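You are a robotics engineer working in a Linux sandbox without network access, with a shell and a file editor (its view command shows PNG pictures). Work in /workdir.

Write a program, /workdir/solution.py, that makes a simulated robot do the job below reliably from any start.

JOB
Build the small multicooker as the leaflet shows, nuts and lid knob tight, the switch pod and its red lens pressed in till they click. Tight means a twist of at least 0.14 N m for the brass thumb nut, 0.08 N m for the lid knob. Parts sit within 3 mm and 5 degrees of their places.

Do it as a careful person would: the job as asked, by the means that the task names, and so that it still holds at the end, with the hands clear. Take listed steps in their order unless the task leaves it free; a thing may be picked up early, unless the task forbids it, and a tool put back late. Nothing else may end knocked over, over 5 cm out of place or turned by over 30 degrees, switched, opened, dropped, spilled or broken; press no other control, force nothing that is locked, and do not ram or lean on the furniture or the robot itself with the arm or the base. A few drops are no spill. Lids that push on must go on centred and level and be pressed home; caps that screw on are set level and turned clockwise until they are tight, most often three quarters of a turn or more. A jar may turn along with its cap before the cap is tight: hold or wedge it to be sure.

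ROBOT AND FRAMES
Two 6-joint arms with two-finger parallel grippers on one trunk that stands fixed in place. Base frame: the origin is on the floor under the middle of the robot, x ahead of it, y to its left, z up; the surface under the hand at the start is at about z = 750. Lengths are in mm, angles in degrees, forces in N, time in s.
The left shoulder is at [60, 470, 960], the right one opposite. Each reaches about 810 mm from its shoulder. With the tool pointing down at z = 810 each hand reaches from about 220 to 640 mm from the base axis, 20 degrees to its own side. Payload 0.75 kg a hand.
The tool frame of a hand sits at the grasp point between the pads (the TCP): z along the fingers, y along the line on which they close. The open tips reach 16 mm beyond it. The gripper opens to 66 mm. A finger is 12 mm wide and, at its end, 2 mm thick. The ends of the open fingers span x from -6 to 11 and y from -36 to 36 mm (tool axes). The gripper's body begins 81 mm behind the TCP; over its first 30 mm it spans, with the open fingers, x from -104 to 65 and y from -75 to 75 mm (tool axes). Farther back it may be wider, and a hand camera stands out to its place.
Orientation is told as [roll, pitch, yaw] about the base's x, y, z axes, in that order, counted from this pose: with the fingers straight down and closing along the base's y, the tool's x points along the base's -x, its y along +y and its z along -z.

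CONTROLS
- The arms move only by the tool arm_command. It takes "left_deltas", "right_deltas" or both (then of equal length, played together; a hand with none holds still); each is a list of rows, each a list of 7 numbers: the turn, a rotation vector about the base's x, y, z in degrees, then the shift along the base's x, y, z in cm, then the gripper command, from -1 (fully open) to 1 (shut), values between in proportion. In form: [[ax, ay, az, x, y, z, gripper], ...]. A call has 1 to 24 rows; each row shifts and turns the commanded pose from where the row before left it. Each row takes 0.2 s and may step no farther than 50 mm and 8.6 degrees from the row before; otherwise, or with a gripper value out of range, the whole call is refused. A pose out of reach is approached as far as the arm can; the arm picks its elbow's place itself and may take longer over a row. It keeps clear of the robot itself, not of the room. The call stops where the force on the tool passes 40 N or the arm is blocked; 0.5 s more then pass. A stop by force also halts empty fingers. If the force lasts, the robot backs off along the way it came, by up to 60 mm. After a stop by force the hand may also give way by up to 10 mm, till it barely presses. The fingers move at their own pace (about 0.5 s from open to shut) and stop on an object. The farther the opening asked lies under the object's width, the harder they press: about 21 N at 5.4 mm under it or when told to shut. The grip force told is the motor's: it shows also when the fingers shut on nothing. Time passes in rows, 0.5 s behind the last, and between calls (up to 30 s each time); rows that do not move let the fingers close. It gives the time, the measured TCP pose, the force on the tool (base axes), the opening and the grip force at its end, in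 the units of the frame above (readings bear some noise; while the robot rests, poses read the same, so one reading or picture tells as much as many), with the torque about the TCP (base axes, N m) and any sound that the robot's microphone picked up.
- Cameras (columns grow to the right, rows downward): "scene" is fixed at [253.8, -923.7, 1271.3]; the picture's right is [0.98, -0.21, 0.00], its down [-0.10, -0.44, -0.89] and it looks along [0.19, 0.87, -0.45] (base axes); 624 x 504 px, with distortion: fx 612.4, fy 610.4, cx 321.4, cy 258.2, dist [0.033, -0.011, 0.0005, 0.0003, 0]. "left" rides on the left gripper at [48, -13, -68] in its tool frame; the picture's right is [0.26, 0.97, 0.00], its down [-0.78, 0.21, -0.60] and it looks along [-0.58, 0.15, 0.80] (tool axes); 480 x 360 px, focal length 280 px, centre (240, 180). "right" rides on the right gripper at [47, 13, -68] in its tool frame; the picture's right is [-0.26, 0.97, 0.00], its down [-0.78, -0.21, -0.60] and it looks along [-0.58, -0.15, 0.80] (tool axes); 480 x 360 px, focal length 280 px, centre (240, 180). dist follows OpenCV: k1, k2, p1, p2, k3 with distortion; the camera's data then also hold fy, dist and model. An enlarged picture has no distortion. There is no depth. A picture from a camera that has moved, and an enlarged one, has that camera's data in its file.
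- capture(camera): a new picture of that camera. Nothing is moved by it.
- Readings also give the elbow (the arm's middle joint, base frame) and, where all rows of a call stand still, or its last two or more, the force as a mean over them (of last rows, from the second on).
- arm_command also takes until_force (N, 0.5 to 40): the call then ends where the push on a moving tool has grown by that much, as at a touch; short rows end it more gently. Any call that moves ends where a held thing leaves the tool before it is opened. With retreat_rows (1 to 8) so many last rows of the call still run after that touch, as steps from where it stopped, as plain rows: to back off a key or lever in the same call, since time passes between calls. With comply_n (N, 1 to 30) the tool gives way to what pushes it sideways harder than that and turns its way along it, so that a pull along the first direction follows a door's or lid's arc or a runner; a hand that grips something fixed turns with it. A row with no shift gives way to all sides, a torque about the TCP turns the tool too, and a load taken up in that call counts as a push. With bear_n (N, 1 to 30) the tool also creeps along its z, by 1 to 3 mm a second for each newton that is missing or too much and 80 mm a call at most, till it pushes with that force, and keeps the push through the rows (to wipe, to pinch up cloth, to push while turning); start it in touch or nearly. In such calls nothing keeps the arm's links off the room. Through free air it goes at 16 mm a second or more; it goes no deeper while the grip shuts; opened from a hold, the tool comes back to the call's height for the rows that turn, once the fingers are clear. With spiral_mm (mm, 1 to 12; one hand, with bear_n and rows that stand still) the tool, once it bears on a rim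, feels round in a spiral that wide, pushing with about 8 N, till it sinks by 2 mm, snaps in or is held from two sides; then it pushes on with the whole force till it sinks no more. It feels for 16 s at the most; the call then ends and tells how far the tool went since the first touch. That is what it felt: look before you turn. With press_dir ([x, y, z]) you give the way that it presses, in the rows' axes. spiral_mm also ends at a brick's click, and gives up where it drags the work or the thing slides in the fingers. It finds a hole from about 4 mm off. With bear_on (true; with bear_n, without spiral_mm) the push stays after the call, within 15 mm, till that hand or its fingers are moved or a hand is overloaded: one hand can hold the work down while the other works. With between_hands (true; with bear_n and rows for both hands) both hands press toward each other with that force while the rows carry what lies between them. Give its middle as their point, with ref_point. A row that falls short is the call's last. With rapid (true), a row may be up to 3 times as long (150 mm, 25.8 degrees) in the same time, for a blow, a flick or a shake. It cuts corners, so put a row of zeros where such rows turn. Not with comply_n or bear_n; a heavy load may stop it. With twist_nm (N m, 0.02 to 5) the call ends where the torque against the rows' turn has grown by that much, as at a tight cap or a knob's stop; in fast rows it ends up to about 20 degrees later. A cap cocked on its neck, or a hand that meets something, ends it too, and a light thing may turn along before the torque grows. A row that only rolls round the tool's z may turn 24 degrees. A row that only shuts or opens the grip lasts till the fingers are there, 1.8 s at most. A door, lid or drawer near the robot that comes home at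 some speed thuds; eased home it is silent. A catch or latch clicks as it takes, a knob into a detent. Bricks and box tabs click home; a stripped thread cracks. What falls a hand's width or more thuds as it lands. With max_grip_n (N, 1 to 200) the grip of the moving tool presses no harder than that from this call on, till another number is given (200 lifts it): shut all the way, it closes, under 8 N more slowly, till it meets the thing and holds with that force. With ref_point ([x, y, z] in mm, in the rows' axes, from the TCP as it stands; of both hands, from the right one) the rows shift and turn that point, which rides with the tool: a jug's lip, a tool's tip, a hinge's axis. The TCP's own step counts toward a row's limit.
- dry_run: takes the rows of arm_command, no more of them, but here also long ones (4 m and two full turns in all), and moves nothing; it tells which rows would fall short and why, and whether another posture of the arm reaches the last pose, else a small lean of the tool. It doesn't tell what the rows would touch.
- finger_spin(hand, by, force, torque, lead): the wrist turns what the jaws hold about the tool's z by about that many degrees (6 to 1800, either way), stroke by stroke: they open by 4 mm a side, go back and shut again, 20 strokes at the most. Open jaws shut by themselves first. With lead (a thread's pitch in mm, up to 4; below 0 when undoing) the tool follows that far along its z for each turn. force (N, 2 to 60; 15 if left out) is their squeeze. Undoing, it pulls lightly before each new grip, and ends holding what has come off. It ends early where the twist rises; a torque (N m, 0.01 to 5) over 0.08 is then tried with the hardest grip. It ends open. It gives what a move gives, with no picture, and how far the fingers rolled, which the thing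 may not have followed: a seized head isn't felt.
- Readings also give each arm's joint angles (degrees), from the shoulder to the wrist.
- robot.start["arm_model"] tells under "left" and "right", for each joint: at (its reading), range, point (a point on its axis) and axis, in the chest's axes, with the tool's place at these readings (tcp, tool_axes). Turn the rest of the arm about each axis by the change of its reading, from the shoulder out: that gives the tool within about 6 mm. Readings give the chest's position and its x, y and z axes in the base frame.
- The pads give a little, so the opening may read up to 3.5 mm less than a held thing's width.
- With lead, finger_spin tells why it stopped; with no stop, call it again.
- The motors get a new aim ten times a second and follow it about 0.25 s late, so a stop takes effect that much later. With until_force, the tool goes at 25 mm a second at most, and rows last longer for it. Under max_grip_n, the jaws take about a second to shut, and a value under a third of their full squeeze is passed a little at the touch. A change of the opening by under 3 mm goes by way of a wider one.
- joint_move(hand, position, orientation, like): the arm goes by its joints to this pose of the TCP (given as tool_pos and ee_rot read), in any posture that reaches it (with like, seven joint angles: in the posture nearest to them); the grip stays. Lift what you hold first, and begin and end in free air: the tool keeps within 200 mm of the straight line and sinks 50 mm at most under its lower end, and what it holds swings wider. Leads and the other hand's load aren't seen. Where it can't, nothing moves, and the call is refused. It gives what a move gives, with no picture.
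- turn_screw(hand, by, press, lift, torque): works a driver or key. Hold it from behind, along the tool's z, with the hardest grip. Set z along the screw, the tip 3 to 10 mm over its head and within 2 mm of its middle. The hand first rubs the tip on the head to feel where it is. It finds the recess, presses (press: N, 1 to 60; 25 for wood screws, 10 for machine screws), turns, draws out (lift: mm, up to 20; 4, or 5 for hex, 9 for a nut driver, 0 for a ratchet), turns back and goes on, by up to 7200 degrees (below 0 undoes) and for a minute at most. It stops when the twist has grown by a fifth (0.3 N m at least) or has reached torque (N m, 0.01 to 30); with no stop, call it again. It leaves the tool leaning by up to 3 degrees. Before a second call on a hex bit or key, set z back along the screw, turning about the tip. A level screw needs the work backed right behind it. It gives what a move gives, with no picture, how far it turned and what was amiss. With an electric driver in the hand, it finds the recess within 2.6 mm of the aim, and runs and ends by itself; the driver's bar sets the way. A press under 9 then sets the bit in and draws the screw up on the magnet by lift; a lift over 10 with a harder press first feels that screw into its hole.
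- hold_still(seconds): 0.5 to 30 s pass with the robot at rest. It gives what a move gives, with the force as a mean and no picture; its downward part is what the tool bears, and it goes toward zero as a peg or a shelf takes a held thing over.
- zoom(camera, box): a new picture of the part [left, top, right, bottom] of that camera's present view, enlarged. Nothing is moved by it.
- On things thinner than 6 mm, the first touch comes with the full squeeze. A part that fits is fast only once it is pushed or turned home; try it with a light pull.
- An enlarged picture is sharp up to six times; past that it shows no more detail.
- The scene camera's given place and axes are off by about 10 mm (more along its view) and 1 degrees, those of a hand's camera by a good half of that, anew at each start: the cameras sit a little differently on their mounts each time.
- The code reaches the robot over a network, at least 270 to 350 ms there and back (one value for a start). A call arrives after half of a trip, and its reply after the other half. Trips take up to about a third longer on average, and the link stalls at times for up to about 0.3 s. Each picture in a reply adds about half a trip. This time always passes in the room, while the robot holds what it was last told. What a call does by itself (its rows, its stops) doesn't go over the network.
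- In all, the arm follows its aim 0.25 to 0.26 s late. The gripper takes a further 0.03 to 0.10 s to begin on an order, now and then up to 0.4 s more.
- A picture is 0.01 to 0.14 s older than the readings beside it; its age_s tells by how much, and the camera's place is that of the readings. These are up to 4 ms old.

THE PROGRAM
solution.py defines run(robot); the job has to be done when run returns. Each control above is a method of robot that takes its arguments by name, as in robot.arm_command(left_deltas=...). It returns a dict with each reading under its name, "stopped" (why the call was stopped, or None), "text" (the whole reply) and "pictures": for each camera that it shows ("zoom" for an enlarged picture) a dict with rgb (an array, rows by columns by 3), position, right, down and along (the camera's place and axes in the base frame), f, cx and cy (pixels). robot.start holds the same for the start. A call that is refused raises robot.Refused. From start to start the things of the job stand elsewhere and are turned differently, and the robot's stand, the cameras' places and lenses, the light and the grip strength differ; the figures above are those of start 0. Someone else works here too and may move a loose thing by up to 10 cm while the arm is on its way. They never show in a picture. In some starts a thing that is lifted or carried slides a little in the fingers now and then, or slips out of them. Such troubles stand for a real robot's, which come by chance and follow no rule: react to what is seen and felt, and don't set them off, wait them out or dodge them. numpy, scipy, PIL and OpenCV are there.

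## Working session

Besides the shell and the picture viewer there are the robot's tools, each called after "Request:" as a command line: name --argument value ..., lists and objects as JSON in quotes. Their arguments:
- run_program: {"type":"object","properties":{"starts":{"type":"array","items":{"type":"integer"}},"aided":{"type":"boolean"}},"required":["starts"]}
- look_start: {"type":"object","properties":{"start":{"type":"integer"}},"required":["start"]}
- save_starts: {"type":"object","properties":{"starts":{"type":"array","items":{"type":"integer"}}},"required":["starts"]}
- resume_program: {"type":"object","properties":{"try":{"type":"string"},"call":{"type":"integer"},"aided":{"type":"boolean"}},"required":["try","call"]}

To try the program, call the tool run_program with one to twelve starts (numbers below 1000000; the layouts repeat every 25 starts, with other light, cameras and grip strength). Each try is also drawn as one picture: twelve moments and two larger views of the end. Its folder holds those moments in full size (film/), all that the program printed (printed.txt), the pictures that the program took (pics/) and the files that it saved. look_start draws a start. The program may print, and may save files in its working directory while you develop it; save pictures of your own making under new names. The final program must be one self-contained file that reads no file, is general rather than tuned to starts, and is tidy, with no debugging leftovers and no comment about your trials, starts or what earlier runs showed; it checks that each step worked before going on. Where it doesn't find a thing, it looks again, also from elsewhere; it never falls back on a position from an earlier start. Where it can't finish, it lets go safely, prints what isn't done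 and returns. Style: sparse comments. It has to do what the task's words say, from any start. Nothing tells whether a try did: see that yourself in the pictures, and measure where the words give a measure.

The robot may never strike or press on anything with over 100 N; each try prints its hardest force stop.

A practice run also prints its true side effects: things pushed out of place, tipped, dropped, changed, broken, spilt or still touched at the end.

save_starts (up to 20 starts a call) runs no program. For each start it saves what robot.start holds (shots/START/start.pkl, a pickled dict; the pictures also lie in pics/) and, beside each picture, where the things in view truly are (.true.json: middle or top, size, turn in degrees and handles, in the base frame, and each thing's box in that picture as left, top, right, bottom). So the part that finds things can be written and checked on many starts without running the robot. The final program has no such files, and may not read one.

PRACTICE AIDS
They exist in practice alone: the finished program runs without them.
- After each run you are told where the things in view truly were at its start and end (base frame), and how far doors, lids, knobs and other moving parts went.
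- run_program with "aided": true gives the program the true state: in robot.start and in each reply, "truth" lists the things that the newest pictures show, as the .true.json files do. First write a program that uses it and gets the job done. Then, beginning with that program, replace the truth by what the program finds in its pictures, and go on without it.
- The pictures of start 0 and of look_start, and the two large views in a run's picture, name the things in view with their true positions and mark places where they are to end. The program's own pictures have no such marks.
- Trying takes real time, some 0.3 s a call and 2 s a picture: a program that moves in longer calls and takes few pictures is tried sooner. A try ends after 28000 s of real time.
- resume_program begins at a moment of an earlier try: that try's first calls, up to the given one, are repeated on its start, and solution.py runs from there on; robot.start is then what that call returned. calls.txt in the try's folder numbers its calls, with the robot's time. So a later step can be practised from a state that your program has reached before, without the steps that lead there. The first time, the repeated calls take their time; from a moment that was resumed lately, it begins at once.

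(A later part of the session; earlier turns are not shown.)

```bash
cd /workdir && cat src/f_parts.py
```

```text
# ---------------------------------------------------------------- the parts
# Each shape stands on z = 0 as it does in the cooker; the pod's side is toward -x.

POSTS = [rot(2, a)[:2, 0] * 66.0 for a in (0, 120, 240)]


def mirrored(points):
    return [(x, side * y, z) for x, y, z in points for side in (1, -1)]


BASE = Shape(
    Turned(GREEN, [(77.0, 3.9), (86.0, 3.9, 1), (86.0, 19.9, 1), (78.8, 19.9), (78.8, 25.9), (77.0, 25.9)]),
    Turned(STEEL, [(0, 0), (60, 0), (60, 3.9), (77.0, 3.9), (77.0, 20.0), (15.5, 20.0), (15.5, 25.0), (13.6, 25.0), (13.6, 20.0), (0, 20.0)]),
    *[Turned(STEEL, [(0, 20.0), (3, 20.0), (3, 45.8), (1.8, 47.0), (0, 47.0)], at) for at in POSTS],
    *walls(GREEN, (-125.6, -90.4), (-28.6, 28.6), (11.1, 21.1), 1.9),
    box(GREEN, (-128.2, -80), (-31.2, 31.2), (4.7, 11.1)),
    Block(GREEN, mirrored([(x, y, z) for x in (-86.5, -78.9) for y, z in ((14.8, 18.9), (14.8, 22.9), (12.0, 27.0))])))
SPACER = Shape(Turned(PALE, [(4.6, 0), (7.95, 0), (7.95, 14), (4.6, 14), (3.6, 13), (3.6, 1)]))
SPRING = Shape(Turned(STEEL, [(9.7, 0), (11.9, 0), (11.9, 15.8), (9.7, 15.8)]))
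PLATE = Shape(
    Turned(STEEL, [(19.3, 0), (50.0, 0, 2), (50.0, 14.0, 1), (19.3, 14.0, 0.8)]),
    *[Turned(STEEL, [(3.8, 0), (9.2, 0), (9.2, 5.0), (3.8, 5.0)], at) for at in POSTS],
    *[box(STEEL, (46, 61), (-7.7, 7.7), (0, 4.9), turn) for turn in (0, 120, 240)])
NUT = Shape(Turned(BRASS, [(4.3, 0), (9.1, 0), (9.85, 2.5), (9.85, 15.5), (9.1, 18), (4.3, 18), (3.3, 17.4), (3.3, 0.6)]))
THERMOSTAT = Shape(Turned(BRASS, [(0, 12.0), (16.0, 12.0), (16.0, 23.0, 1), (0, 23.0)]),
                   Turned(DARK, [(0, 0), (6.3, 0), (7.8, 1.5), (7.8, 12.0), (0, 12.0)]))
SHELL = Shape(
    Turned(PALE, [(81.4, 0), (85.0, 0), (85.0, 80.0), (81.4, 80.0)]),
    Turned(GREEN, [(74.6, 77.8), (81.5, 77.8), (81.5, 80.0), (85.25, 80.0), (85.25, 88), (74.6, 88)]),
    *walls(GREEN, (-21.8, 21.8), (86.0, 117.6), (30.8, 46.0), 2), box(GREEN, (-21.8, 21.8), (83, 117.9), (28.0, 30.8)),
    *walls(GREEN, (-31.7, 31.7), (-113.6, -90.1), (30.8, 46.0), 2), box(GREEN, (-31.7, 31.7), (-113.9, -83), (28.0, 30.8)))
POD = Shape(box(PALE, (-13.85, 13.85), (-24.9, 24.9), (0, 39.4)),
            Turned(PALE, [(8.4, 39.4), (10.05, 39.4), (10.05, 45.9), (8.4, 45.9)]),
            box(GREEN, (-20.7, -13.85), (-11.9, 11.9), (17.2, 22.8)))
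LENS = Shape(Turned(RED, [(0, 0), (6.95, 0, 0.7), (6.95, 14.0), (6.45, 16.7), (4.95, 18.95), (2.7, 20.45), (0, 21)]))
POT = Shape(Turned(DARK, [(0, 0), (34.0, 0), (43.0, 4), (50.2, 11), (56.8, 23), (64.5, 39), (69.9, 57), (71.3, 76.5), (68.3, 76.5),
                          (66.9, 57), (61.6, 40), (54, 24), (47.6, 13), (41, 6.6), (33, 3), (0, 3)]))
LID = Shape(Turned(STEEL, [(0, 0), (66.0, 0), (66.0, 6.0), (75.5, 6.1), (75.5, 7.5), (56, 13.5), (33, 18.0), (11.1, 19.7),
                           (11.1, 31.7), (3, 31.7), (3, 40), (2, 41), (0, 41)]))
KNOB = Shape(Turned(GREEN, [(3.3, 0), (11.0, 0), (11.0, 13.0), (16.8, 13.0), (16.8, 22.9), (15.0, 25), (0, 25), (0, 10), (3.3, 10)]))
CUP = Shape(*walls(STEEL, (-18, 18), (-12, 12), (2, 36), 2.0), box(STEEL, (-18, 18), (-12, 12), (0, 2)))
HOLDER = Shape(*walls(PINK, (-28, 28), (-8, 8), (2, 46), 2.0), box(PINK, (-28, 28), (-8, 8), (0, 2)))
PADDLE = Shape(
    Block(PALE, mirrored([(s * x, 3.1, z) for s in (1, -1) for x, z in ((17, 0), (23, 8), (23, 45), (8, 68))])),
    Block(PALE, mirrored([(s * x, 4, z) for s in (1, -1) for x, z in ((8, 68), (10, 125), (8.3, 130.7), (3, 134.7))])))

# The mat and what is fixed on it, about the place where the base is laid out.
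MAT_LOW, MAT_HIGH = np.array([-175.5, -441.0]), np.array([183.5, 441.0])
MAT = Shape(box(BLUE, *zip(MAT_LOW, MAT_HIGH), (-12, 0)))
STAND = np.array([149.0, 0, 0])
FIXTURES = Shape(
    Turned(WOOD, [(10.0, 0), (15.0, 0), (15.0, 14.0), (10.0, 14.0)], (-73.0, 172.0)),
    *[Turned(WOOD, [(0, 0), (2.5, 0), (2.5, 12.0), (0, 12.0)], (-135.0, y)) for y in (142.0, 190.0, 238.0)],
    *walls(WOOD, (141.0, 159.0), (-28.0, 28.0), (0, 25.0), 4.0))


# ---------------------------------------------------------------- the hand, in the tool's frame

TIP = np.array([2.7, 0, 16.0])
BLADE = np.array([(-2.3, 0, 16), (7.7, 0, 16), (-2.3, 1.5, 16), (7.7, 1.5, 16), (17.2, 22, -30), (-18, 22, -30),
                  (22.3, 6.7, -55), (-26.5, 6.7, -55), (22.3, 27, -55), (-26.5, 27, -55)])
KNUCKLE = np.array([(x, y, z) for x, z in ((16, -33), (30, -42), (33, -58), (0, -58)) for y in (5, 28)], float)


def finger_corners(opening, grown=0.0, pieces=(BLADE, KNUCKLE)):
    return [(p + grown * np.sign(p - p[:4].mean(0) + EZ) + EY * opening / 2) * [1, side, 1]
            for p in pieces for side in (1, -1)]


OPEN_FINGERS = Shape(*[Block(DARK, corners, False) for corners in finger_corners(FULL_OPEN, pieces=[BLADE])])
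FINGER = Shape(*[Block(DARK, corners) for corners in finger_corners(0, 1.2)[::2]])


def finger_balls():
    balls = []
    for z in (15, 12, 8, 3, -4, -13, -25, -38, -52, -66):
        back = 16 - z
        radius = min(0.8 + 0.17 * back, 11)
        low, high = -2.3 - 0.34 * min(back, 70) + radius, 7.7 + 0.21 * back + 8 * (z < -30) - radius
        balls += [(x, s * (0.095 * back + radius), z, radius + 0.06 * back) for x in np.linspace(low, high, 3) for s in (1, -1)]
    return np.array(balls)


FINGER_BALLS = finger_balls()
BODY_BALLS = np.array(
    [(-2, y, -88, 30) for y in range(-56, 57, 28)] + [(51, y, -79, 19) for y in (-13, 13)]
    + [(30, 0, -88, 24), (-5, 0, -120, 40), (-3, 0, -160, 38), (0, 0, -200, 40)]
    + [(x, y, z, 22) for x, z in ((-98, -111), (-77, -121), (-52, -124)) for y in (-11, 11)], float)


def hand_balls(opening):
    """Balls (x, y, z, radius) that cover the hand with some room to spare."""
    return np.r_[FINGER_BALLS + np.sign(FINGER_BALLS) * [0, opening / 2, 0, 0], BODY_BALLS]


# ---------------------------------------------------------------- how parts rest and are held

SPARE = 9.0


class Grip:
    """The tool's pose in a part's frame, the width between the fingers there and what speaks against it."""

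    def __init__(self, T, width, cost=0.0):
        self.T, self.width, self.cost = T, width, cost
        self.opening = min(width + SPARE, FULL_OPEN)


LEANS = np.arange(-90, 90.1, 7.5)


def pinches(point, width, yaws=(0,), leans=LEANS, beyond=3.0, cost=0.0, frame=np.eye(3)):
    """Grips whose finger tips reach `beyond` the point."""
    return [Grip(pose(point - R @ (TIP - beyond * EZ), R), width, cost)
            for yaw in yaws for lean in leans for R in [frame @ tool_axes(yaw, lean)]]


def rim_pinches(radius, z, width, beyond, slope=0.0, around=360):
    """Grips across a rim, their tips sloping inward by `slope`."""
    return [grip for a in range(0, around, 15) for grip in pinches(
        rot(2, a) @ [radius, 0, z], width, (90, 270), np.arange(-45, 61, 7.5), beyond, frame=rot(2, a) @ rot(1, slope))]


def screw_pinch(z, width):
    """The upright grip that has the part on the wrist's axis and the finger tips at this height."""
    return [Grip(pose([0, 0, z + TIP[2]], tool_axes(0)), width)]


def end_pinches(height):
    return pinches(EZ * height / 2, height, leans=(0,), cost=2.0, frame=rot(0, 90))


class Kind:
    """A sort of part: its shape, the poses in which it looks alike, the ways it can rest and be held."""

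    def __init__(self, name, shape, turns, grips, rests=(), reversible=False):
        self.name, self.shape, self.turns, self.reversible = name, shape, turns, reversible
        self.round, self.middle = turns == 24, EZ * shape.centre
        self.alike = pose((0, 0, 0), rot(2, np.arange(turns) * 360 / turns))
        if reversible:
            self.alike = np.r_[self.alike, self.alike @ pose(2 * self.middle, rot(0, 180))]
        self.rests, self.sway = [np.eye(3)] + list(rests), 1.5 if name == "paddle" else 0.4
        self.candidates = grips
        self.hull = shape.points[ConvexHull(shape.points).vertices]
        points = shape.points[::len(shape.points) // 200 + 1]
        self.balls = np.c_[points, np.full(len(points), np.clip(shape.radius / 15, 1, 6))]

    def grips(self):
        """Those grips which the open hand can take without touching the part."""
        def free(grip):
            balls = np.vstack([hand_balls(grip.opening) - [0, 0, back, 0] for back in (0, 10, 25)])
            return np.all(self.shape.distance(apply(grip.T, balls[:, :3]), 45) > balls[:, 3])
        return [grip for grip in self.candidates if free(grip)]

    def matched(self, T, like):
        """Of the poses that look the same as T, the one turned most like `like`."""
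        Ts = T @ self.alike
        T = Ts[np.einsum("nij,ij->n", Ts[:, :3, :3], like[:3, :3]).argmax()]
        M = T[:3, :3].T @ like[:3, :3]
        return T @ pose(R=rot(2, self.round * np.degrees(np.arctan2(M[1, 0] - M[0, 1], M[0, 0] + M[1, 1]))))

    def headings(self, rest, step):
        """The turns about the vertical that make it look different when it rests in this way."""
        if abs(rest[2, 2]) > 0.99:
            return np.zeros(1) if self.round else np.arange(0, 360 / self.turns, step)
        return np.arange(0, 180 if self.reversible else 360, step)


LYING, ON_EDGE, UPENDED = rot(0, 90), rot(1, 90), rot(0, 180)
QUARTERS = (0, 90, 180, 270)
KINDS = {kind.name: kind for kind in (
    Kind("base", BASE, 1, pinches([-108, 0, 15.6], 57.2, (0, 180), np.arange(-30, 46, 7.5), 1.5)),
    Kind("shell", SHELL, 1, rim_pinches(79.9, 82, 10.6, 14, -1.5)),
    Kind("pot", POT, 24, rim_pinches(69.0, 70, 3.0, 4.5, 8.5, 15), [UPENDED]),
    Kind("lid", LID, 24, pinches([0, 0, 25.0], 22.2) + pinches([0, 0, 26.5], 22.2, cost=1)),
    Kind("plate", PLATE, 3, rim_pinches(34.6, 9, 30.7, 3.5, around=120)),
    Kind("paddle", PADDLE, 2, pinches([0, 0, 118.0], 8, beyond=6) + pinches([0, 0, 118.0], 19.5, (90,), beyond=5, cost=0.5)
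         + pinches([0, 0, 120.0], 20.5, (79, 101), beyond=6, cost=2)
         + pinches([0, 0, 120.0], 21, (68, 112), beyond=7, cost=4) + pinches([0, 0, 120.0], 21, (60, 120), beyond=8, cost=7), [LYING]),
    Kind("holder", HOLDER, 2, pinches([0, 0, 38.0], 16, beyond=4) + pinches([0, 0, 36.0], 56, (90,), beyond=4)
         + pinches([0, 0, 25.0], 56, (90,), cost=1), [LYING, ON_EDGE, UPENDED]),
    Kind("pod", POD, 1, pinches([0, 0, 30.0], 50, (0, 180), beyond=5) + pinches([0, 0, 34.0], 28, (90, 270), beyond=5, cost=0.5)
         + pinches([0, 0, 34.0], 33, (70, 110, 250, 290), cost=8) + pinches([0, 0, 34.0], 55, (-18, 18, 162, 198), cost=8),
         [ON_EDGE.T, LYING, LYING.T, ON_EDGE]),
    Kind("cup", CUP, 2, pinches([0, 0, 28.0], 24, beyond=4) + pinches([0, 0, 28.0], 36, (90,), beyond=4)
         + pinches([0, 0, 20.0], 24, cost=1) + pinches([0, 0, 20.0], 36, (90,), cost=1), [LYING, ON_EDGE, UPENDED]),
    Kind("knob", KNOB, 24, screw_pinch(13.5, 33.6) + pinches([0, 0, 18.0], 33.6, leans=np.arange(-180, 180, 7.5)), [UPENDED, LYING, rot(0, 66)]),
    Kind("thermostat", THERMOSTAT, 24, pinches([0, 0, 19.0], 32, beyond=2.5)
         + pinches([0, 0, 17.5], 32, leans=np.arange(-180, 180, 7.5), cost=1), [UPENDED, rot(0, 53), LYING]),
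    Kind("nut", NUT, 24, screw_pinch(10.5, 19.6) + pinches([0, 0, 13.0], 19.6) + pinches([0, 0, 9.0], 19.6, cost=1) + end_pinches(18), [LYING], True),
    Kind("lens", LENS, 24, pinches([0, 0, 13.0], 14, beyond=2.5) + pinches([0, 0, 10.0], 14, leans=np.arange(-180, 180, 7.5), cost=1),
         [LYING]),
    Kind("spring", SPRING, 24, pinches([0, 0, 11.0], 23.6) + pinches([0, 0, 12.5], 23.6, beyond=2, cost=0.5)
         + end_pinches(16), [LYING], True),
    Kind("spacer", SPACER, 24, pinches([0, 0, 8.0], 16, beyond=2.5) + end_pinches(14), [LYING], True))}
COUNTS = {name: 3 if name in ("nut", "spacer") else 1 for name in KINDS}
```

```bash
cd /workdir && cat src/g_world.py
```

```text
# ---------------------------------------------------------------- what is where

class Thing:
    """A part and its pose, which is None while it is lost; `last` then tells where it was."""

    def __init__(self, kind, T=None):
        self.kind, self.shape, self.T = kind, kind.shape, T
        self.built, self.last = False, None

    @property
    def middle(self):
        return apply(self.T, self.kind.middle)

    def lose(self, where):
        self.T, self.last = None, np.r_[where[:2], MAT_Z]


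class World:
    """The mat, the fixtures and the parts."""

    def __init__(self, origin):
        self.origin = origin
        self.things = [Thing(kind) for kind in KINDS.values() for _ in range(COUNTS[kind.name])]
        self.obstacles = [(MAT, pose(origin))]
        self.leaflet = None

    def all(self, name):
        return [thing for thing in self.things if thing.kind.name == name]

    def solids(self, skip=()):
        return [(FIXTURES, pose(self.origin))] + [(t.shape, t.T) for t in self.things if t.T is not None and t not in skip]

    def inset(self, points):
        """How far inside the mat's edge the points lie."""
        p = np.asarray(points)[..., :2] - self.origin[:2]
        return np.minimum(p - MAT_LOW, MAT_HIGH - p).min(-1)

    def floor(self, points):
        return np.where(self.inset(points) > 0, MAT_Z, TABLE_Z)

    def decks(self, point):
        """The heights of those built parts under the point on which a small part can lie."""
        return [t.T[2, 3] + z for name, radius, z in (("base", 77, 20.0), ("plate", 50, 14.0)) for t in self.all(name)
                if t.built and norm((point - t.T[:3, 3])[:2]) < radius]

    def spots(self, pitch):
        """Points all over that part of the table on which things may lie."""
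        xs, ys = np.meshgrid(np.arange(-212, 250, pitch), np.arange(-580, 581, pitch), indexing="ij")
        points = np.stack([xs, ys, 0 * xs], -1) + self.origin
        points[..., 2] = self.floor(points)
        return points

    def open_space(self, skip, kept):
        """A function that tells how far points on the table lie from anything there and from the outlines `kept`."""
        spots = self.spots(3.0)
        free = np.pad(np.ones(np.array(spots.shape[:2]) - 2, np.uint8), 1)

        def cells(points):
            return (points - spots[0, 0])[..., [1, 0]] / 3.0

        outlines = [apply(T, piece.edges[:, :3]) for shape, T in self.solids(skip) for piece in shape.pieces]
        for outline in outlines + list(kept) + [self.leaflet.corners]:
            cv2.fillConvexPoly(free, cv2.convexHull(cells(outline).round().astype(np.int32)), 0)
        space = cv2.distanceTransform(free, cv2.DIST_L2, 5) * 3.0
        return lambda points: sample(space, cells(points) + 0.5)

    def laid(self, kind, R, xy):
        """The pose in which a part with the axes R rests with its middle over xy."""
        T = pose(np.r_[xy[:2], 0] - R @ kind.middle, R)
        points = apply(T, kind.shape.points)
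        return shifted(T, EZ * np.max(self.floor(points) - points[:, 2]))

    def fence_leaflet(self):
        """Keeps the hands out of the place behind the parts where the leaflet leans."""
        points = np.vstack([apply(t.T, t.kind.hull) for t in self.things if t.T is not None]) - self.origin
        front = max(208, points[np.abs(points[:, 1]) < 280, 0].max(initial=0) + 8)
        corners = mirrored([(front, 300, -12), (front + 115, 300, 260), (front + 400, 300, 260), (front + 400, 300, -12)])
        self.leaflet = Block(PALE, corners + self.origin)

    def room(self, balls, skip=(), within=12.0):
        """The room that each ball has, counted up to `within`."""
        p, r = balls[..., :3].reshape(-1, 3), balls[..., 3].ravel()
        shoulder = np.hypot(p[:, 0] - 60, np.abs(p[:, 1]) - 470)
        found = np.minimum.reduce([r + within, p[:, 2] - TABLE_Z, np.maximum(p[:, 0] - 140, p[:, 2] - 860),
                                   np.maximum(shoulder - 105, p[:, 2] - 1000)])
        if self.leaflet:
            found = np.minimum(found, self.leaflet.distance(p))
        for shape, T in self.obstacles + self.solids(skip):
            near = np.nonzero(norm(p - apply(T, shape.centre)) < shape.radius + found)[0]
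            if len(near):
                found[near] = shape.distance(apply(inv(T), p[near]), found[near])
        return (found - r).reshape(balls.shape[:-1])


# ---------------------------------------------------------------- finding things in pictures

def find_mat(views, lines_at):
    """The origin of the mat: that crossing of its grid which puts its edges where they show."""
    share = np.linspace(0.03, 0.97, 24)[:, None]
    corners = np.array([MAT_LOW, (MAT_HIGH[0], MAT_LOW[1]), MAT_HIGH, (MAT_LOW[0], MAT_HIGH[1])])
    edge = np.vstack([a + share * (b - a) for a, b in zip(corners, np.roll(corners, -1, 0))])
    inward = np.repeat([(0, 1), (-1, 0), (0, -1), (1, 0)], len(share), 0)
    origins = np.array(list(itertools.product(range(5, 15), range(-6, 7)))) * GRID + lines_at - [3.8, 8.9]
    score = np.zeros(len(origins))
    for view, side in itertools.product(views, (1, -1)):
        xy = origins[:, None] + edge + side * 20 * inward
        uv = view.project(np.dstack([xy, np.full(xy.shape[:2], MAT_Z)]))
        score += side * np.sum((view.likeness(BLUE, uv) - 0.4) * view.frames(uv), 1)
    return np.r_[origins[score.argmax()], MAT_Z]


def colour_share(shape, T, views, others=()):
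    """How well the colours in the pictures agree with the shape at T."""
    pick = np.arange(0, len(shape.skin), len(shape.skin) // 150 + 1)
    points, normals = apply(T, shape.skin[pick, :3] + 0.4 * shape.skin[pick, 3:]), shape.skin[pick, 3:] @ T[:3, :3].T
    total, weights = 0.0, 1e-6
    for view in views:
        weight = np.maximum(np.sum(unit(view.camera[:3, 3] - points) * normals, 1), 0)
        weight *= view.shows(points, [(shape, T)] + list(others))
        for colour in set(shape.colours[pick]):
            total += np.sum(view.likeness(colour, view.project(points)) * weight * (shape.colours[pick] == colour))
        weights += weight.sum()
    return total / weights


def proposals(world, kind, views, others, near, within):
    """Places, the likeliest first, where the pictures show the colours of this kind of part."""
    shape = kind.shape
    pitch = np.clip(shape.radius / 4, 4, 10)
    spots = world.spots(pitch)
    wanted = norm(spots - near)[..., None] < within if near is not None else np.ones(spots.shape[:2] + (1,), bool)
    spots, best = spots[wanted[..., 0]], np.full(wanted.shape[:2], -1.0)
    masks = [view.free.copy() for view in views]
    for (view, mask), (other, T) in itertools.product(zip(views, masks), others):
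        for piece in other.pieces:
            view.cover(apply(T, piece.edges[::3, :3]), mask)
    for rest in kind.rests[:2]:
        top = np.nonzero((shape.skin[:, 3:] @ rest[2] > 0.3) & ~shape.blocks(shape.skin[:, :3] + 0.3 * shape.skin[:, 3:], 2000 * rest[2]))[0]
        top = top[np.linspace(0, len(top) - 1, int(np.clip(shape.radius / 2, 6, 30))).astype(int)]
        lowest = (kind.hull @ rest[2]).min()
        inner = (shape.skin[top, :3] - kind.middle) @ rest.T
        inner[:, 2] = shape.skin[top, :3] @ rest[2] - lowest
        inner = (rot(2, 137.5 * np.arange(len(top)) - heading(inner)) @ inner[..., None])[..., 0]
        outer = ring_points(norm(inner[:, :2]).max() + 0.6 * inner[:, 2].max() + 5, inner[:, 2].mean(), 6)
        colours = np.r_[shape.colours[top], np.full(6, np.bincount(shape.colours[top]).argmax())]
        signs = np.r_[np.full(len(top), 1 / len(top)), np.full(6, -0.6 / 6)]
        total, weights = np.zeros(len(spots)), np.zeros(len(spots))
        for view, mask in zip(views, masks):
            seen = np.nonzero(sample(mask, view.project(spots + EZ * inner[:, 2].mean())))[0]
            uv = view.project(spots[seen, None] + np.r_[inner, outer])
            free = sample(mask, uv)
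            value = sum((view.likeness(c, uv[:, colours == c]) * free[:, colours == c]) @ signs[colours == c] for c in set(colours))
            weight = (view.f / norm(spots[seen] - view.camera[:3, 3])) ** 2
            total[seen] += weight * value
            weights[seen] += weight * (free[:, :len(top)].mean(1))
        best[wanted[..., 0]] = np.maximum(best[wanted[..., 0]], total / (weights + 0.3))
    peaks = (best >= cv2.dilate(best, np.ones((7, 7)))) & (best > 0.12)
    return world.spots(pitch)[peaks][np.argsort(-best[peaks])]


def best_views(views, point, radius, others, count=3):
    points = point + np.r_[ring_points(0.7 * radius, 0, 8), [EZ * radius / 2]]
    worth = np.array([view.shows(points, others).mean() * view.scale(point) ** 0.7 for view in views])
    return [views[k] for k in np.argsort(-worth)[:count] if worth[k] > 0.3 * worth.max()]


def stances(world, kind, spot):
    """The poses in which the part may rest about the spot, in groups, each with its likelihood and sway."""
    inset, reach = world.inset(spot), norm(kind.hull[:, :2]).max()
    levels = [z for z, there in ((MAT_Z, inset > -12), (TABLE_Z, inset < -3)) if there] + world.decks(spot)
    downhill = unit(np.array([world.inset(spot - e) - world.inset(spot + e) for e in np.eye(3)]))
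    steepest = min(np.degrees(np.arctan(1.2 * (MAT_Z - TABLE_Z) / reach)), 30)
    tilts = np.linspace(0, steepest, 3 if steepest > 12 else 2)[1:] if -reach - 5 < inset < 12 else ()
    for k, rest in enumerate(kind.rests):
        Rs = rot(2, kind.headings(rest, 10 if kind.shape.radius > 50 else 24 if kind.round else 15)) @ rest
        for z in levels:
            Ts = pose(spot * [1, 1, 0] - Rs @ kind.middle, Rs)
            yield shifted(Ts, EZ * (z - (kind.hull @ rest[2]).min() - Ts[0, 2, 3])), (1, 0.8, 0.7)[min(k, 2)], kind.sway
        for tilt in tilts if k < 2 else ():
            yield [world.laid(kind, rotvec(tilt * np.cross(EZ, downhill)) @ R, spot) for R in Rs], (0.9, 0.7)[k], 4.0


def evidence(shape, views, T, offsets, blurred):
    """How much speaks for the shape at T shifted by each offset, when it may lie `blurred` mm off."""
    total = 0.0
    for view in views:
        level = int(np.clip(np.round(np.log2(blurred * view.scale(apply(T, shape.centre)))), 0, 4))
        on, whole = view.support(view.lines(shape, T, most=200), T, offsets, level)
        total = total + on - 0.25 * whole
    return total


def merit_of(shape, fit, views, others):
    least = 2.5 * shape.radius * views[0].scale(fit.T[:3, 3])
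    return fit.share * colour_share(shape, fit.T, views, others) ** 0.4 * fit.length / np.hypot(fit.length, least)


def search(world, kind, views, spot, others, before=None):
    """The merit and the best fit of this kind of part about the spot, be it as `before` or resting in any way."""
    shape = kind.shape
    others = [(s, T) for s, T in others if norm(apply(T, s.centre) - spot) < s.radius + shape.radius + 120]
    views = best_views(views, spot + kind.middle / 2 if before is None else apply(before, kind.middle), shape.radius, others)
    if not views:
        return 0.0, None
    pitch = np.clip(shape.radius / 8, 2, 4.5)
    offsets = np.array(list(itertools.product(*[np.arange(-4, 5) * pitch] * 2, [0])))

    def settled(T, likely, sway):
        spread = about(spread_of([sway, sway, 8], [5, 5, 0.5 + 0.4 * sway]), T, apply(T, shape.centre))
        fit = refine(shape, views, T, T, spread, others, 1.6 * pitch)
        if fit.share > 0.25:
            fit = refine(shape, views, fit.T, T, spread, others, 0.7 * pitch)
        return (fit.share - 0.3) * fit.length * likely, fit, likely, sway

    tries = []
    for Ts, likely, sway in stances(world, kind, spot):
        scores = np.array([evidence(shape, views[:2], T, offsets, 0.6 * pitch) for T in Ts])
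        for rank, k in enumerate(np.argsort(-scores.max(1))[:2]):
            tries.append((scores[k].max() * likely * 0.8 ** rank, shifted(Ts[k], offsets[scores[k].argmax()]), likely, sway))
    tries.sort(key=lambda t: -t[0])
    found = [settled(*t[1:]) for t in tries[:1] + [t for t in tries[1:5] if t[0] > 0.5 * tries[0][0]]]
    if before is not None:
        found.append(settled(before, 1.1, 0.4 if tilt_of(before) < 2 else 3.0))
    _, fit, likely, sway = max(found, key=lambda f: f[0])
    if not kind.round and tilt_of(fit.T) < 35 and fit.share > 0.25:
        Ts = fit.T @ pose((0, 0, 0), rot(2, kind.headings(np.eye(3), 200 / shape.radius)))
        scores = np.array([evidence(shape, views, T, np.zeros((1, 3)), 2.0)[0] for T in Ts])
        peaks = np.nonzero((scores >= np.roll(scores, 1)) & (scores >= np.roll(scores, -1)))[0]
        found += [settled(Ts[k], likely, sway) for k in peaks[np.argsort(-scores[peaks])[:3]]]
    fit = max(found, key=lambda f: f[0])[1]
    return merit_of(shape, fit, views, others), fit


def about(spread, T, pivot):
    """The covariance of the pose T from one whose turns are about the pivot."""
    lever = np.eye(6)
    lever[3:, :3] = np.radians(np.cross(np.eye(3), T[:3, 3] - pivot)).T
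    return lever @ spread @ lever.T


def detect(world, thing, views, near=None, within=0.0, tries=5):
    """Looks for a part in the pictures, away from the other parts; returns its merit and pose."""
    others, best = world.solids([thing]), (0.0, None)
    spots = list(proposals(world, thing.kind, views, others, near, within)[:tries])
    for spot in spots if near is None else [np.r_[near[:2], world.floor(near)]] + spots:
        merit, fit = search(world, thing.kind, views, spot, others)
        if merit > best[0]:
            points = apply(fit.T, thing.shape.points[::7])
            inside = [s.distance(apply(inv(T), points), 0).min() for s, T in others]
            if min(inside) > -4 or thing.kind.name == "paddle":
                best = merit, fit.T
        if best[0] > 0.4:
            break
    return best
```

```bash
cd /workdir && cat src/h_plan.py
```

```text
# ---------------------------------------------------------------- planning

class Setback(Exception):
    """Something did not work out, and may be tried again."""


def hover(T, share=1.0):
    """Where the tool waits before it goes to the pose T."""
    return shifted(T, share * (15 * EZ - 45 * T[..., :3, 2]))


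def arm_balls(hand, T, balls):
    """The balls that ride on the tool at the poses T, and those of the forearm."""
    elbow, wrist = (p[..., None, :] for p in hand.chain.links(hand.readings_for(T))[3:5])
    forearm = wrist + np.linspace(0.15, 1, 6)[:, None] * (elbow - wrist)
    centres = np.concatenate([apply(T, balls[..., :3]), forearm], -2)
    radii = np.concatenate([balls[..., 3:], np.full(balls.shape[:-2] + (6, 1), 38.0)], -2)
    return np.concatenate([centres, np.broadcast_to(radii, centres.shape[:-1] + (1,))], -1)


def carried_balls(hand):
    balls = hand_balls(max(hand.width, hand.opening))
    if hand.held is None:
        return balls
    load = hand.held.kind.balls
    return np.r_[balls, np.c_[apply(hand.hold, load[:, :3]), load[:, 3]]]


def strain(hand, T):
    """How awkward the tool poses T are for the arm: infinite where it cannot take them."""
    q = hand.readings_for(T)
    beyond = np.maximum(np.maximum([-120, -80, 50, 0, 30, -90] - q, q - [120, 58, 150, 0, 110, 90]), 0)
    cost = np.sum((beyond / [30, 6, 16, 60, 12, 35]) ** 2, -1)
    return np.where(np.all((q > JOINT_LOW + 0.5) & (q < JOINT_HIGH - 0.5), -1), cost, np.inf)


def route(world, hand, goal, step):
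    """Joint readings that lead up, across and down to the goal, no higher than need be."""
    start, balls, skip = hand.tool, carried_balls(hand), [hand.held]

    def leg(T, q, pace, straight=True):
        return np.clip(hand.track(T, q, pace, straight), JOINT_LOW, JOINT_HIGH)

    def room(way, balls):
        return world.room(arm_balls(hand, hand.tool_at(way), balls), skip, within=15.0).min()

    best = -np.inf, None
    for height in np.arange(max(start[2, 3], goal[2, 3]), 1150, 20.0):
        above = [shifted(T, EZ * (height - T[2, 3])) for T in (start, goal)]
        up = leg(above[0], hand.q, step)
        for straight in (True, False)[hand.held is None:]:
            across = np.r_[up[-1:], leg(above[1], up[-1], 15.0, straight)]
            least = room(across, balls) if np.abs(np.diff(across, axis=0)).max() < 20 else -np.inf
            if least > best[0]:
                across = leg(above[1], up[-1], step, straight)
                best = least, np.r_[up, up[-1:], across, across[-1:], leg(goal, across[-1], min(step, 30.0))]
        if best[0] > 12:
            break
    if best[0] < 2:
        raise Setback("there is no free way for the %s arm" % hand.name)
    return best[1]


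def vantage(world, hands, point, distance, avoid=()):
    """The hand and the tool pose for a look at the point, along another line than those in `avoid`."""
    R = tool_axes(np.arange(0, 360, 20.0)[:, None], np.arange(-36, 37, 9.0)).reshape(-1, 3, 3)
    options = []
    for hand, far in itertools.product(hands, (1, 1.25, 1.6)):
        mount = hand.rig.cal.mount(hand.name)
        sight = R @ mount[:3, :3] @ unit(np.array([0, -0.15, 1]))
        T = pose(point - far * distance * sight - R @ mount[:3, 3], R)
        cost = strain(hand, T) + ((np.degrees(np.arccos(-sight[:, 2])) - 18) / 14) ** 2 + 8 * (far - 1)
        cost += norm(hand.readings_for(T) - hand.q) / 150 + sum(4 * np.exp((sight @ line - 1) * 12) for line in avoid)
        options += [(cost[k], hand, T[k], sight[k]) for k in np.nonzero(cost < np.inf)[0]]
    for _, hand, T, sight in sorted(options, key=lambda o: o[0]):
        if world.room(arm_balls(hand, T, hand_balls(FULL_OPEN)), within=25.0).min() > 20:
            return hand, T, sight
    raise Setback("a place cannot be looked at")


class Move:
    """One way to carry a part: the hand, its grip (a pose in the part's frame) and the pose that the part gets."""

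    def __init__(self, hand, grip, goal, final):
        self.hand, self.grip, self.goal, self.final = hand, grip, goal, final


class Planner:
    """Finds how to get a part to a pose, setting it down on the way where the grip or the hand has to change."""
    DETOUR = 6.0

    def __init__(self, world, hands, thing, kept):
        self.world, self.hands, self.thing, self.kind, self.kept = world, hands, thing, thing.kind, kept
        self.ignored = [thing]
        self.holder = next((hand for hand in hands if hand.held is thing), None)
        self.grips = thing.kind.grips + ([Grip(inv(self.holder.hold), self.holder.grip.width)] if self.holder else [])
        self.poses = np.array([grip.T for grip in self.grips])
        self.balls = np.array([hand_balls(grip.opening) for grip in self.grips])

    def crowding(self, hand, T, index):
        """What it costs that other things are near as the hand goes to the poses T with these grips."""
        room = np.full(len(T), 12.0)
        for poses in (T, hover(T, 0.25), hover(T, 0.6), hover(T), shifted(T, 25 * EZ)):
            for live in np.array_split(np.nonzero(room > 0.7)[0], len(T) // 300 + 1):
                if len(live):
                    balls = arm_balls(hand, poses[live], self.balls[index[live]])
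                    room[live] = np.minimum(room[live], self.world.room(balls, self.ignored, within=5.0).min(1))
        return np.where((room > 0.7) & hand.reaches(hover(T)), (np.maximum(4.5 - room, 0) / 2) ** 2, np.inf)

    def options(self, T, shifts=np.zeros((1, 3)), checked=True, lift=0.0):
        """For the part at T moved by each shift: the cost of each hand and grip, and the look-alike turn to go with it.

        With `lift`, the part has to be fitted there from that far above.
        """
        tools = T @ self.kind.alike[:, None] @ self.poses
        lowest = (np.einsum("sgk,gnk->sgn", tools[..., 2, :3], self.balls[..., :3]) - self.balls[..., 3]).min(2) + tools[..., 2, 3]
        ground = TABLE_Z if checked else apply(T, self.kind.hull)[:, 2].min()
        turn, index = np.nonzero((lowest > ground + 0.7) & (tools[..., 2, 2] < 0.05) & (np.abs(tools[..., 2, 1]) < 0.55))
        tools = tools[turn, index]
        own = np.array([grip.cost for grip in self.grips])[index] + ((180 - tilt_of(tools)) / (15 if lift else 28)) ** 2 + 25 * tools[:, 2, 1] ** 2
        cost = np.full((len(shifts), len(self.hands), len(self.kind.alike), len(self.grips)), np.inf, np.float32)
        for h, hand in enumerate(self.hands if len(tools) else ()):
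            found = own + strain(hand, shifted(tools, shifts[:, None]))
            if lift:
                found += 3 * strain(hand, shifted(tools, lift * EZ))
            live = np.nonzero(found[0] < np.inf)[0]
            if checked and len(live):
                found[0, live] += self.crowding(hand, tools[live], index[live])
            cost[:, h, turn, index] = found
        return cost.min(2), cost.argmin(2)

    def first(self):
        """The options for taking the part from where it is."""
        if self.holder is None:
            return [a[0] for a in self.options(self.thing.T)]
        cost = np.full((len(self.hands), len(self.grips)), np.inf)
        cost[self.hands.index(self.holder), -1] = 0
        return cost, np.zeros(cost.shape, int)

    def blockers(self):
        """The loose things that keep every hand from the part, and the outline of the room that the hand then needs."""
        thing = self.thing
        near = [t for t in self.world.things if t is not thing and t.T is not None and not t.built
                and norm(t.middle - thing.middle) < t.shape.radius + 200]
        near.sort(key=lambda t: t.shape.radius)
        self.ignored = [thing] + near
        if self.options(thing.T)[0].min() == np.inf:
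            raise Setback("no hand can get at the %s" % thing.kind.name)
        for other in near[::-1]:
            self.ignored.remove(other)
            if self.options(thing.T)[0].min() == np.inf:
                self.ignored.append(other)
        cost, turn = (a[0] for a in self.options(thing.T))
        h, g = np.unravel_index(cost.argmin(), cost.shape)
        T = thing.T @ self.kind.alike[turn[h, g]] @ self.poses[g]
        balls = arm_balls(self.hands[h], T, self.balls[g])[:-4]
        return self.ignored[1:], np.vstack([balls[:, :3] + (balls[:, 3:] + 5) * out for out in ring_points(1, 0, 8)])

    def stages(self, rests):
        """Free places on the table: the part's poses there, their costs, and the options at each."""
        world, kind, found = self.world, self.kind, []
        space, spots = world.open_space([self.thing], self.kept), world.spots(10.0).reshape(-1, 3)
        spots = spots[np.min([norm((spots - hand.chain.shoulder)[:, :2]) for hand in self.hands], 0) < 680]
        square = (spots[:, :2] // 60) @ [1, 100]
        for rest, yaw in ((rest, yaw) for rest in rests for yaw in kind.headings(rest, 30)):
            T = shifted(world.laid(kind, rot(2, yaw) @ rest, world.origin), -world.origin)
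            outline = apply(T, kind.hull) * [1, 1, 0]
            outline = outline[cv2.convexHull(np.float32(outline[:, :2]), returnPoints=False)[:, 0]]
            outline = np.vstack([outline[::len(outline) // 24 + 1] * k for k in np.linspace(0, 1, int(kind.shape.radius / 18) + 2)])
            free = space(spots[:, None] + outline).min(1)
            level = np.where(world.inset(spots) > 0, world.inset(spots[:, None] + 0.8 * outline).min(1),
                             -world.inset(spots[:, None] + outline).max(1)) > 8
            price = np.where(level & (free > 12), (np.maximum(45 - free, 0) / 20) ** 2 + 0.5 * (spots[:, 2] < MAT_Z), np.inf)
            order = np.argsort(price)[:np.sum(price < np.inf)]
            chosen = order[np.unique(square[order], return_index=True)[1]]
            if len(chosen):
                cost, turn = self.options(shifted(T, spots[chosen[0]]), spots[chosen] - spots[chosen[0]], False)
                found += zip(shifted(T, spots[chosen]), price[chosen], cost, turn)
        return found

    def plan(self, goal, lift, screwed=False, aside=False):
        """The first move toward the goal; with `aside`, one that ends on the table."""
        last, last_turn = (a[0] for a in self.options(goal, checked=not aside, lift=lift))
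        if screwed:
            last[:, 1:] = np.inf
        first, first_turn = self.first

        def move(h, g, T, turn, final):
            before = self.kind.alike[first_turn[h, g]]
            grip = Grip(before @ self.poses[g], self.grips[g].width)
            return Move(self.hands[h], grip, T @ self.kind.alike[turn[h, g]] @ inv(before), final)

        direct = first + last + (np.inf if aside else 0)
        least, best = direct.min(), move(*np.unravel_index(direct.argmin(), direct.shape), goal, last_turn, True)
        upright = [] if self.kind.name == "paddle" else self.kind.rests[:1]
        for rests in (upright, upright + [R for R in self.kind.rests if abs(R[2, 2]) < 0.1]):
            if least > self.DETOUR + first.min() + last.min() + 2 and (rests is upright or least == np.inf):
                found = self.detour(self.stages(rests), first, last, least)
                if found:
                    least, best = found[0], move(*found[1:], False)
        if least == np.inf:
            raise Setback("no hand can take the %s to its place" % self.kind.name)
        return best

    def detour(self, stages, first, last, limit):
        """The cheapest way over the stages, if under the limit: its cost, then hand, grip, pose and turns of its first move."""
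        if not stages:
            return None
        poses, price, cost, turn = (np.array(column) for column in zip(*stages))
        checked = set()
        for _ in range(40):
            ahead, chain = last, []
            for _ in range(3):
                onward = (cost + ahead).reshape(len(cost), -1)
                landing = cost + (onward.min(1) + price + self.DETOUR)[:, None, None]
                chain.append((landing.argmin(0), landing.min(0) < last, onward.argmin(1)))
                ahead = np.minimum(last, landing.min(0))
            total = first + landing.min(0)
            if not total.min() < limit:
                return None
            h, g = held = np.unravel_index(total.argmin(), total.shape)
            used = []
            for stage, staged, onward in chain[::-1]:
                if used and not staged[held]:
                    break
                used.append(stage[held])
                held = np.unravel_index(onward[used[-1]], total.shape)
            if checked.issuperset(used):
                return total.min(), h, g, poses[used[0]], turn[used[0]]
            for k in set(used) - checked:
                cost[k], turn[k] = (a[0] for a in self.options(poses[k]))
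                checked.add(k)
        return None


def swept_gap(points, start, sites):
    """How far each point stays from the base as it slides from the pose `start` to each of the sites."""
    gaps = []
    for centre, radius in (([0, 0, 0], 87), ([-108, 0, 0], 38)):
        a, run = apply(start, centre)[:2], (apply(sites, [centre])[:, :, :2] - apply(start, centre)[:2])
        share = np.clip(np.sum((points[:, :2] - a) * run, -1) / (np.sum(run * run, -1) + 1e-9), 0, 1)
        gaps.append(norm(points[:, :2] - a - share[..., None] * run) - radius)
    return np.minimum(*gaps)


def in_the_way(thing, start, sites):
    """For each site, whether the thing would hinder the base on its way there or the cooker's growth."""
    points = apply(thing.T, thing.kind.hull[::len(thing.kind.hull) // 40 + 1])
    early = thing.kind.name in ("spring", "spacer", "plate", "nut", "thermostat")
    moving = norm(sites[:, :3, 3] - start[:3, 3]) > 5
    near = norm(points[:, :2] - sites[:, None, :2, 3]).min(1) < (0 if early else 100 if thing.kind.name == "shell" else 122)
    return near | (moving & (swept_gap(points, start, sites).min(1) < 8))


def choose_site(world, hands):
    """A pose for the base in which one arm reaches the posts and the lid's knob with its tool upright."""
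    start = world.all("base")[0].T
    steps = np.array(list(itertools.product(range(-90, 61, 10), range(-345, 346, 15), range(-24, 25, 12))), float)
    sites = pose(start[:3, 3] + steps * [1, 1, 0], rot(2, steps[:, 2]) @ start[:3, :3])
    tools = pose(apply(sites, [(*post, 66) for post in POSTS] + [(0, 0, 180)]), tool_axes(0))
    elbows = [hand.readings_for(tools)[..., 2].min(1) for hand in hands]
    cost = np.min([np.where(e > 34, (np.maximum(60 - e, 0) / 9) ** 2, np.inf) for e in elbows], 0)
    cost += norm(steps[:, :2]) / 100 + (steps[:, 2] / 24) ** 2 + 2 * steps.any(1)
    cost[(world.inset(sites[:, :3, 3]) < 95) | (world.inset(apply(sites, [(-108, 0, 0)])[:, 0]) < 5)] = np.inf
    sites, cost = sites[cost < np.inf], cost[cost < np.inf]
    fixtures = FIXTURES.points[::20] + world.origin
    cost[swept_gap(fixtures, start, sites).min(1) < 8] += 100
    for thing in world.things:
        if thing.kind.name == "paddle":
            cost += (np.maximum(200 - norm((sites[:, :3, 3] - thing.middle)[:, :2]), 0) / 25) ** 2
        elif thing.kind.name != "base":
            cost += in_the_way(thing, start, sites) * (1.5 + (thing.shape.radius / 35) ** 2 + 10 * (thing.kind.name == "shell"))
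    return sites[cost.argmin()]
```

```bash
cd /workdir && cat src/i_skills.py
```

```text
# ---------------------------------------------------------------- looking, taking and setting down

# For the left camera: its place, the heading of its sight and its angle from the vertical.
SURVEY = [(290, 420, 1050, 5, 22), (290, 220, 1060, 0, 22), (300, 30, 1040, -10, 28), (500, 150, 1050, 60, 22),
          (560, 480, 1050, -70, 15), (620, 230, 1040, -140, 8), (600, 480, 1050, 130, 8)]
SURVEY_PAIRS = [(0, 2), (1, 1), (2, 0), (3, 4), (5, 6), (4, 3), (6, 5)]


def parking(hand):
    return pose([340, -hand.chain.side * 530, 1010], tool_axes(0))


def demand(condition, complaint):
    if not condition:
        raise Setback(complaint)


class Worker:
    """Moves one arm at a time, finds the parts, takes them and sets them down."""

    def __init__(self, robot):
        self.rig = Rig(robot)
        self.hands, self.world, self.white = self.rig.hands, None, {}

    # ---- moving

    def travel(self, hand, goal):
        for mover, T in [(other, parking(other)) for other in self.hands if other is not hand] + [(hand, goal)]:
            if mover is hand or norm(gap(mover.tool, T)) > 25:
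                mover.drift = np.eye(4)
                stopped = self.rig.follow({mover: route(self.world, mover, T, 30.0 if mover.held else 45.0)})
                demand(not stopped, stopped)

    def line(self, hand, goal, step=12.0, **options):
        stopped = self.rig.line(hand, goal, step, **options)
        demand(not stopped, stopped)

    def settle(self, hand, goal, step, tolerance):
        """Brings the finger tips to where they are at the goal; returns what is left, in the tool's axes."""
        for tries in range(6):
            left = (apply(goal, TIP) - apply(hand.tool, TIP)) @ goal[:3, :3]
            near = np.abs(left * [1, 0.7, 0.9]).max() < tolerance and (tries or norm(gap(hand.tool, goal)[:3]) < 2)
            if near or tries == 5 or (tries > 1 and left[2] > 4):
                return left
            self.line(hand, goal, step)

    # ---- looking

    def view_of(self, hand, picture, camera):
        view, tool = View(picture, camera, self.white[hand]), camera @ inv(self.rig.cal.mount(hand.name))
        if hand.held:
            view.hiders = [(FINGER, tool @ np.diag([1, side, 1, 1]) @ pose(EY * (hand.opening + 1) / 2)) for side in (1, -1)]
        else:
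            for corners in finger_corners(hand.opening, 2.0):
                view.cover(apply(tool, corners))
        return view

    def look(self, hand):
        picture = self.rig.shoot(hand)
        self.rig.locate(hand, picture, learn=hand.held is None)
        return self.view_of(hand, picture, hand.camera)

    def look_closely(self, hand, point, radius):
        """An enlarged view of what lies within the radius of the point."""
        lens = self.rig.robot.start["pictures"][hand.name]
        local, frame = apply(inv(hand.camera), point), np.array(lens["rgb"].shape[1::-1]) / 2
        half = frame * np.clip(radius * lens["f"] / local[2] / frame[1], 1 / 6, 1)
        middle = np.clip(local[:2] / local[2] * lens["f"] + [lens["cx"], lens["cy"]], half, 2 * frame - half)
        picture = self.rig.shoot(hand, np.r_[middle - half, middle + half] if half[0] < frame[0] else None)
        return self.view_of(hand, picture, hand.camera)

    def look_at(self, point, distance, avoid=()):
        """Goes to look at the point; returns the hand and its line of sight."""
        hand, T, sight = vantage(self.world, [hand for hand in self.hands if hand.held is None], point, distance, avoid)
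        hand.width = FULL_OPEN
        self.travel(hand, T)
        return hand, sight

    def survey(self):
        """Calibrates both arms on the mat's grid and finds the mat and all parts."""
        rig, cal, shots = self.rig, self.rig.cal, []
        for lower in (0, 35):
            for pair in SURVEY_PAIRS:
                ways = {}
                for hand, (x, y, z, towards, slant) in zip(self.hands, (SURVEY[k] for k in pair)):
                    side = -hand.chain.side
                    camera = pose([x, side * y, z - lower], rot(2, side * towards) @ rot(1, 180 - slant) @ rot(2, 90))
                    ways[hand] = hand.track(camera @ inv(cal.mount(hand.name)))
                rig.follow(ways)
                shots += [(hand, hand.q, rig.shoot(hand)) for hand in self.hands]
            if min(cal.begin([(hand.name, q, picture) for hand, q, picture in shots]).values()) > 2:
                break
        else:
            raise Setback("the mat's grid does not show")
        rig.follow({hand: hand.track(parking(hand)) for hand in self.hands})
        for hand in self.hands:
            pictures = [picture for h, _, picture in shots if h is hand]
            self.white[hand] = np.median(np.log(4.0 + np.vstack([p["rgb"][mat_pixels(np.float32(p["rgb"]))] for p in pictures])), 0)
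            mount, T = cal.mount(hand.name), np.eye(4)
            fingers = View(dict(pictures[0], rgb=np.uint8(np.median([p["rgb"] for p in pictures], 0))), mount)
            for reach in (6, 3, 1.5):
                fit = refine(OPEN_FINGERS, [fingers], T, np.eye(4), about(spread_of(0.3, 3), T, mount[:3, 3]), reach=reach)
                T = fit.T
            if fit.share > 0.8:
                cal.pin(hand.name, TIP - apply(T, TIP))
        views = []
        for hand, q, picture in shots:
            camera = cal.locate(hand.name, q, picture, False)
            views.append(self.view_of(hand, picture, cal.camera(hand.name, q)[0] if camera is None else camera))
        self.world = World(find_mat(views, cal.x[30:]))
        self.find(self.world.things, views)
        self.world.fence_leaflet()

    def find(self, things, views, near=None):
        """Finds these parts in the views, and takes more where too little shows; first about `near`, if given."""
        world, spots, probed = self.world, self.world.spots(25.0).reshape(-1, 3) + 8 * EZ, []
        for thing in things:
            thing.T = None
        unseen, area, fresh, hunches = np.ones(len(spots), bool), (None, 0.0), list(views), []
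        for _ in range(30):
            for thing in [thing for thing in things if thing.T is None and fresh]:
                stand = thing.kind.name == "paddle" and area[0] is None
                merit, T = detect(world, thing, views, *((world.origin + STAND, 30.0) if stand else area))
                if merit > (0.32 if thing.shape.radius > 30 or area[1] == 25 else 0.45):
                    thing.T = T
                elif merit > 0.15:
                    hunches.append((merit, thing, apply(T, thing.kind.middle)))
            missing = [thing for thing in things if thing.T is None]
            if not missing:
                return
            for view in fresh:
                unseen &= ~(view.shows(spots, world.solids()) & (norm(spots - view.camera[:3, 3]) < 1.5 * view.f))
            hunches = sorted((h for h in hunches if h[1].T is None and all(norm(h[2] - p) > 15 for p in probed)), key=lambda h: -h[0])
            wanted = unseen * (1 + 30 * (norm(spots - near) < 130) if near is not None else 1)
            worth = (norm(spots[:, None] - spots) < 110) @ wanted * unseen
            close = hunches and (hunches[0][0] > 0.3 or worth.max() < 8)
            if not close and not unseen.any():
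                break
            point = hunches[0][2] if close else near if near is not None and not views else spots[worth.argmax()]
            unseen &= norm(spots - point) > 40
            probed.append(point)
            try:
                hand, _ = self.look_at(point, max(190, 3 * hunches[0][1].shape.radius) if close else 290)
            except Setback:
                fresh = []
                continue
            fresh = [self.look(hand)] + ([self.look_closely(hand, point, hunches[0][1].shape.radius + 25)] if close else [])
            views, area = views + fresh, (point, 25 if close else 220)
        raise Setback("the %s cannot be found" % missing[0].kind.name)

    def confirm(self, thing, hand):
        """Measures the part under the hand anew; tells whether it still is where it was thought to be."""
        before, shape, others = thing.T, thing.shape, self.world.solids([thing])
        views = [self.look(hand)]
        if shape.radius > 60:
            spread = about(spread_of([0.6, 0.6, 1.5], [2.5, 2.5, 1]), before, apply(hand.tool, TIP))
            fit = snap(shape, views, before, spread, others, 4.0)
            found = fit.share > 0.42
        else:
            views.append(self.look_closely(hand, thing.middle, shape.radius + 12))
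            merit, fit = search(self.world, thing.kind, views, np.r_[thing.middle[:2], self.world.floor(thing.middle)], others, before)
            found = merit > 0.33
        if not found:
            thing.lose(thing.middle)
            self.find([thing], views[:1], thing.last)
            return False
        thing.T = thing.kind.matched(fit.T, before)
        return norm(gap(before, thing.T) / [8, 8, 8, 8, 8, 4]) < 1

    def size_up(self, hand, views, others):
        """Measures how the part sits in the hand."""
        shape, tool, pivot = hand.held.shape, hand.tool, apply(hand.tool, TIP - 3 * EZ)
        before = tool @ hand.taken

        def fitted(T, loose):
            spread = about(spread_of(np.array([1.2, 1.7, 1.2]) * loose, np.array([1.0, 0.4, 1.0]) * loose, tool[:3, :3]), T, pivot)
            return snap(shape, views, T, spread, others, 1.5 + shape.radius / 30)

        fit = fitted(before, 1)
        if fit.share < 0.6:
            offsets = np.array(list(itertools.product(np.arange(-9, 10, 1.5), [0], np.arange(-4.5, 13, 1.5)))) @ tool[:3, :3].T
            Ts = [nudged(before, np.r_[tool[:3, :3] @ [a, b, 0], 0, 0, 0], pivot)
                  for a in ((-6, -3, 0, 3, 6) if shape.radius > 60 else (0,)) for b in range(-30, 31, 5)]
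            scores = np.array([evidence(shape, views, T, offsets, 1.0) for T in Ts])
            slid = max((fitted(shifted(Ts[k], offsets[scores[k].argmax()]), 1.5) for k in np.argsort(-scores.max(1))[:3]),
                       key=lambda f: f.share)
            if slid.share > fit.share + 0.08:
                fit, hand.taken = slid, inv(tool) @ slid.T
        demand(fit.share > 0.33, "the %s does not show in the hand" % hand.held.kind.name)
        hand.hold = inv(tool) @ fit.T
        return fit

    # ---- handling

    def pick(self, thing, move):
        """Takes the part, unless it has moved; tells whether it did."""
        hand, grip = move.hand, move.grip
        hand.width = grip.opening
        self.travel(hand, hover(thing.T @ grip.T))
        if not self.confirm(thing, hand):
            return False
        goal = thing.T @ grip.T
        self.settle(hand, hover(goal, 0.3), 20.0, 2.5)
        left = self.settle(hand, goal, 8.0, 1.0)
        demand(norm(left) < 3, "the fingers do not get round the %s" % thing.kind.name)
        self.rig.set_fingers(hand, 0)
        hand.grip = grip
        demand(hand.gripping and hand.opening < grip.width + 3, "the fingers missed the %s" % thing.kind.name)
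        hand.held = thing
        hand.hold = hand.taken = shifted(inv(grip.T), left * [1, 0, 1])
        return True

    def release(self, hand):
        thing, tool = hand.held, hand.tool
        thing.T = tool @ hand.hold
        self.rig.set_fingers(hand, hand.grip.opening, slack=True)
        hand.held = None
        self.line(hand, hover(tool, 0.25), 6.0, rest=0, touching=True)
        self.line(hand, hover(tool), 20.0)

    def lay(self, thing, move):
        """Sets the held part down on the table."""
        hand = move.hand
        self.travel(hand, shifted(move.goal, 14 * EZ) @ inv(hand.hold))
        self.size_up(hand, [self.look_closely(hand, apply(hand.tool @ hand.hold, thing.kind.middle), thing.shape.radius + 12)],
                     self.world.solids([thing]))
        goal = thing.kind.matched(move.goal, hand.tool @ hand.hold)
        self.line(hand, shifted(goal, 6 * EZ) @ inv(hand.hold), 8.0, rest=0)
        self.line(hand, shifted(goal, -1.2 * EZ) @ inv(hand.hold), 3.0, touching=True)
        self.release(hand)
        thing.T = goal
```

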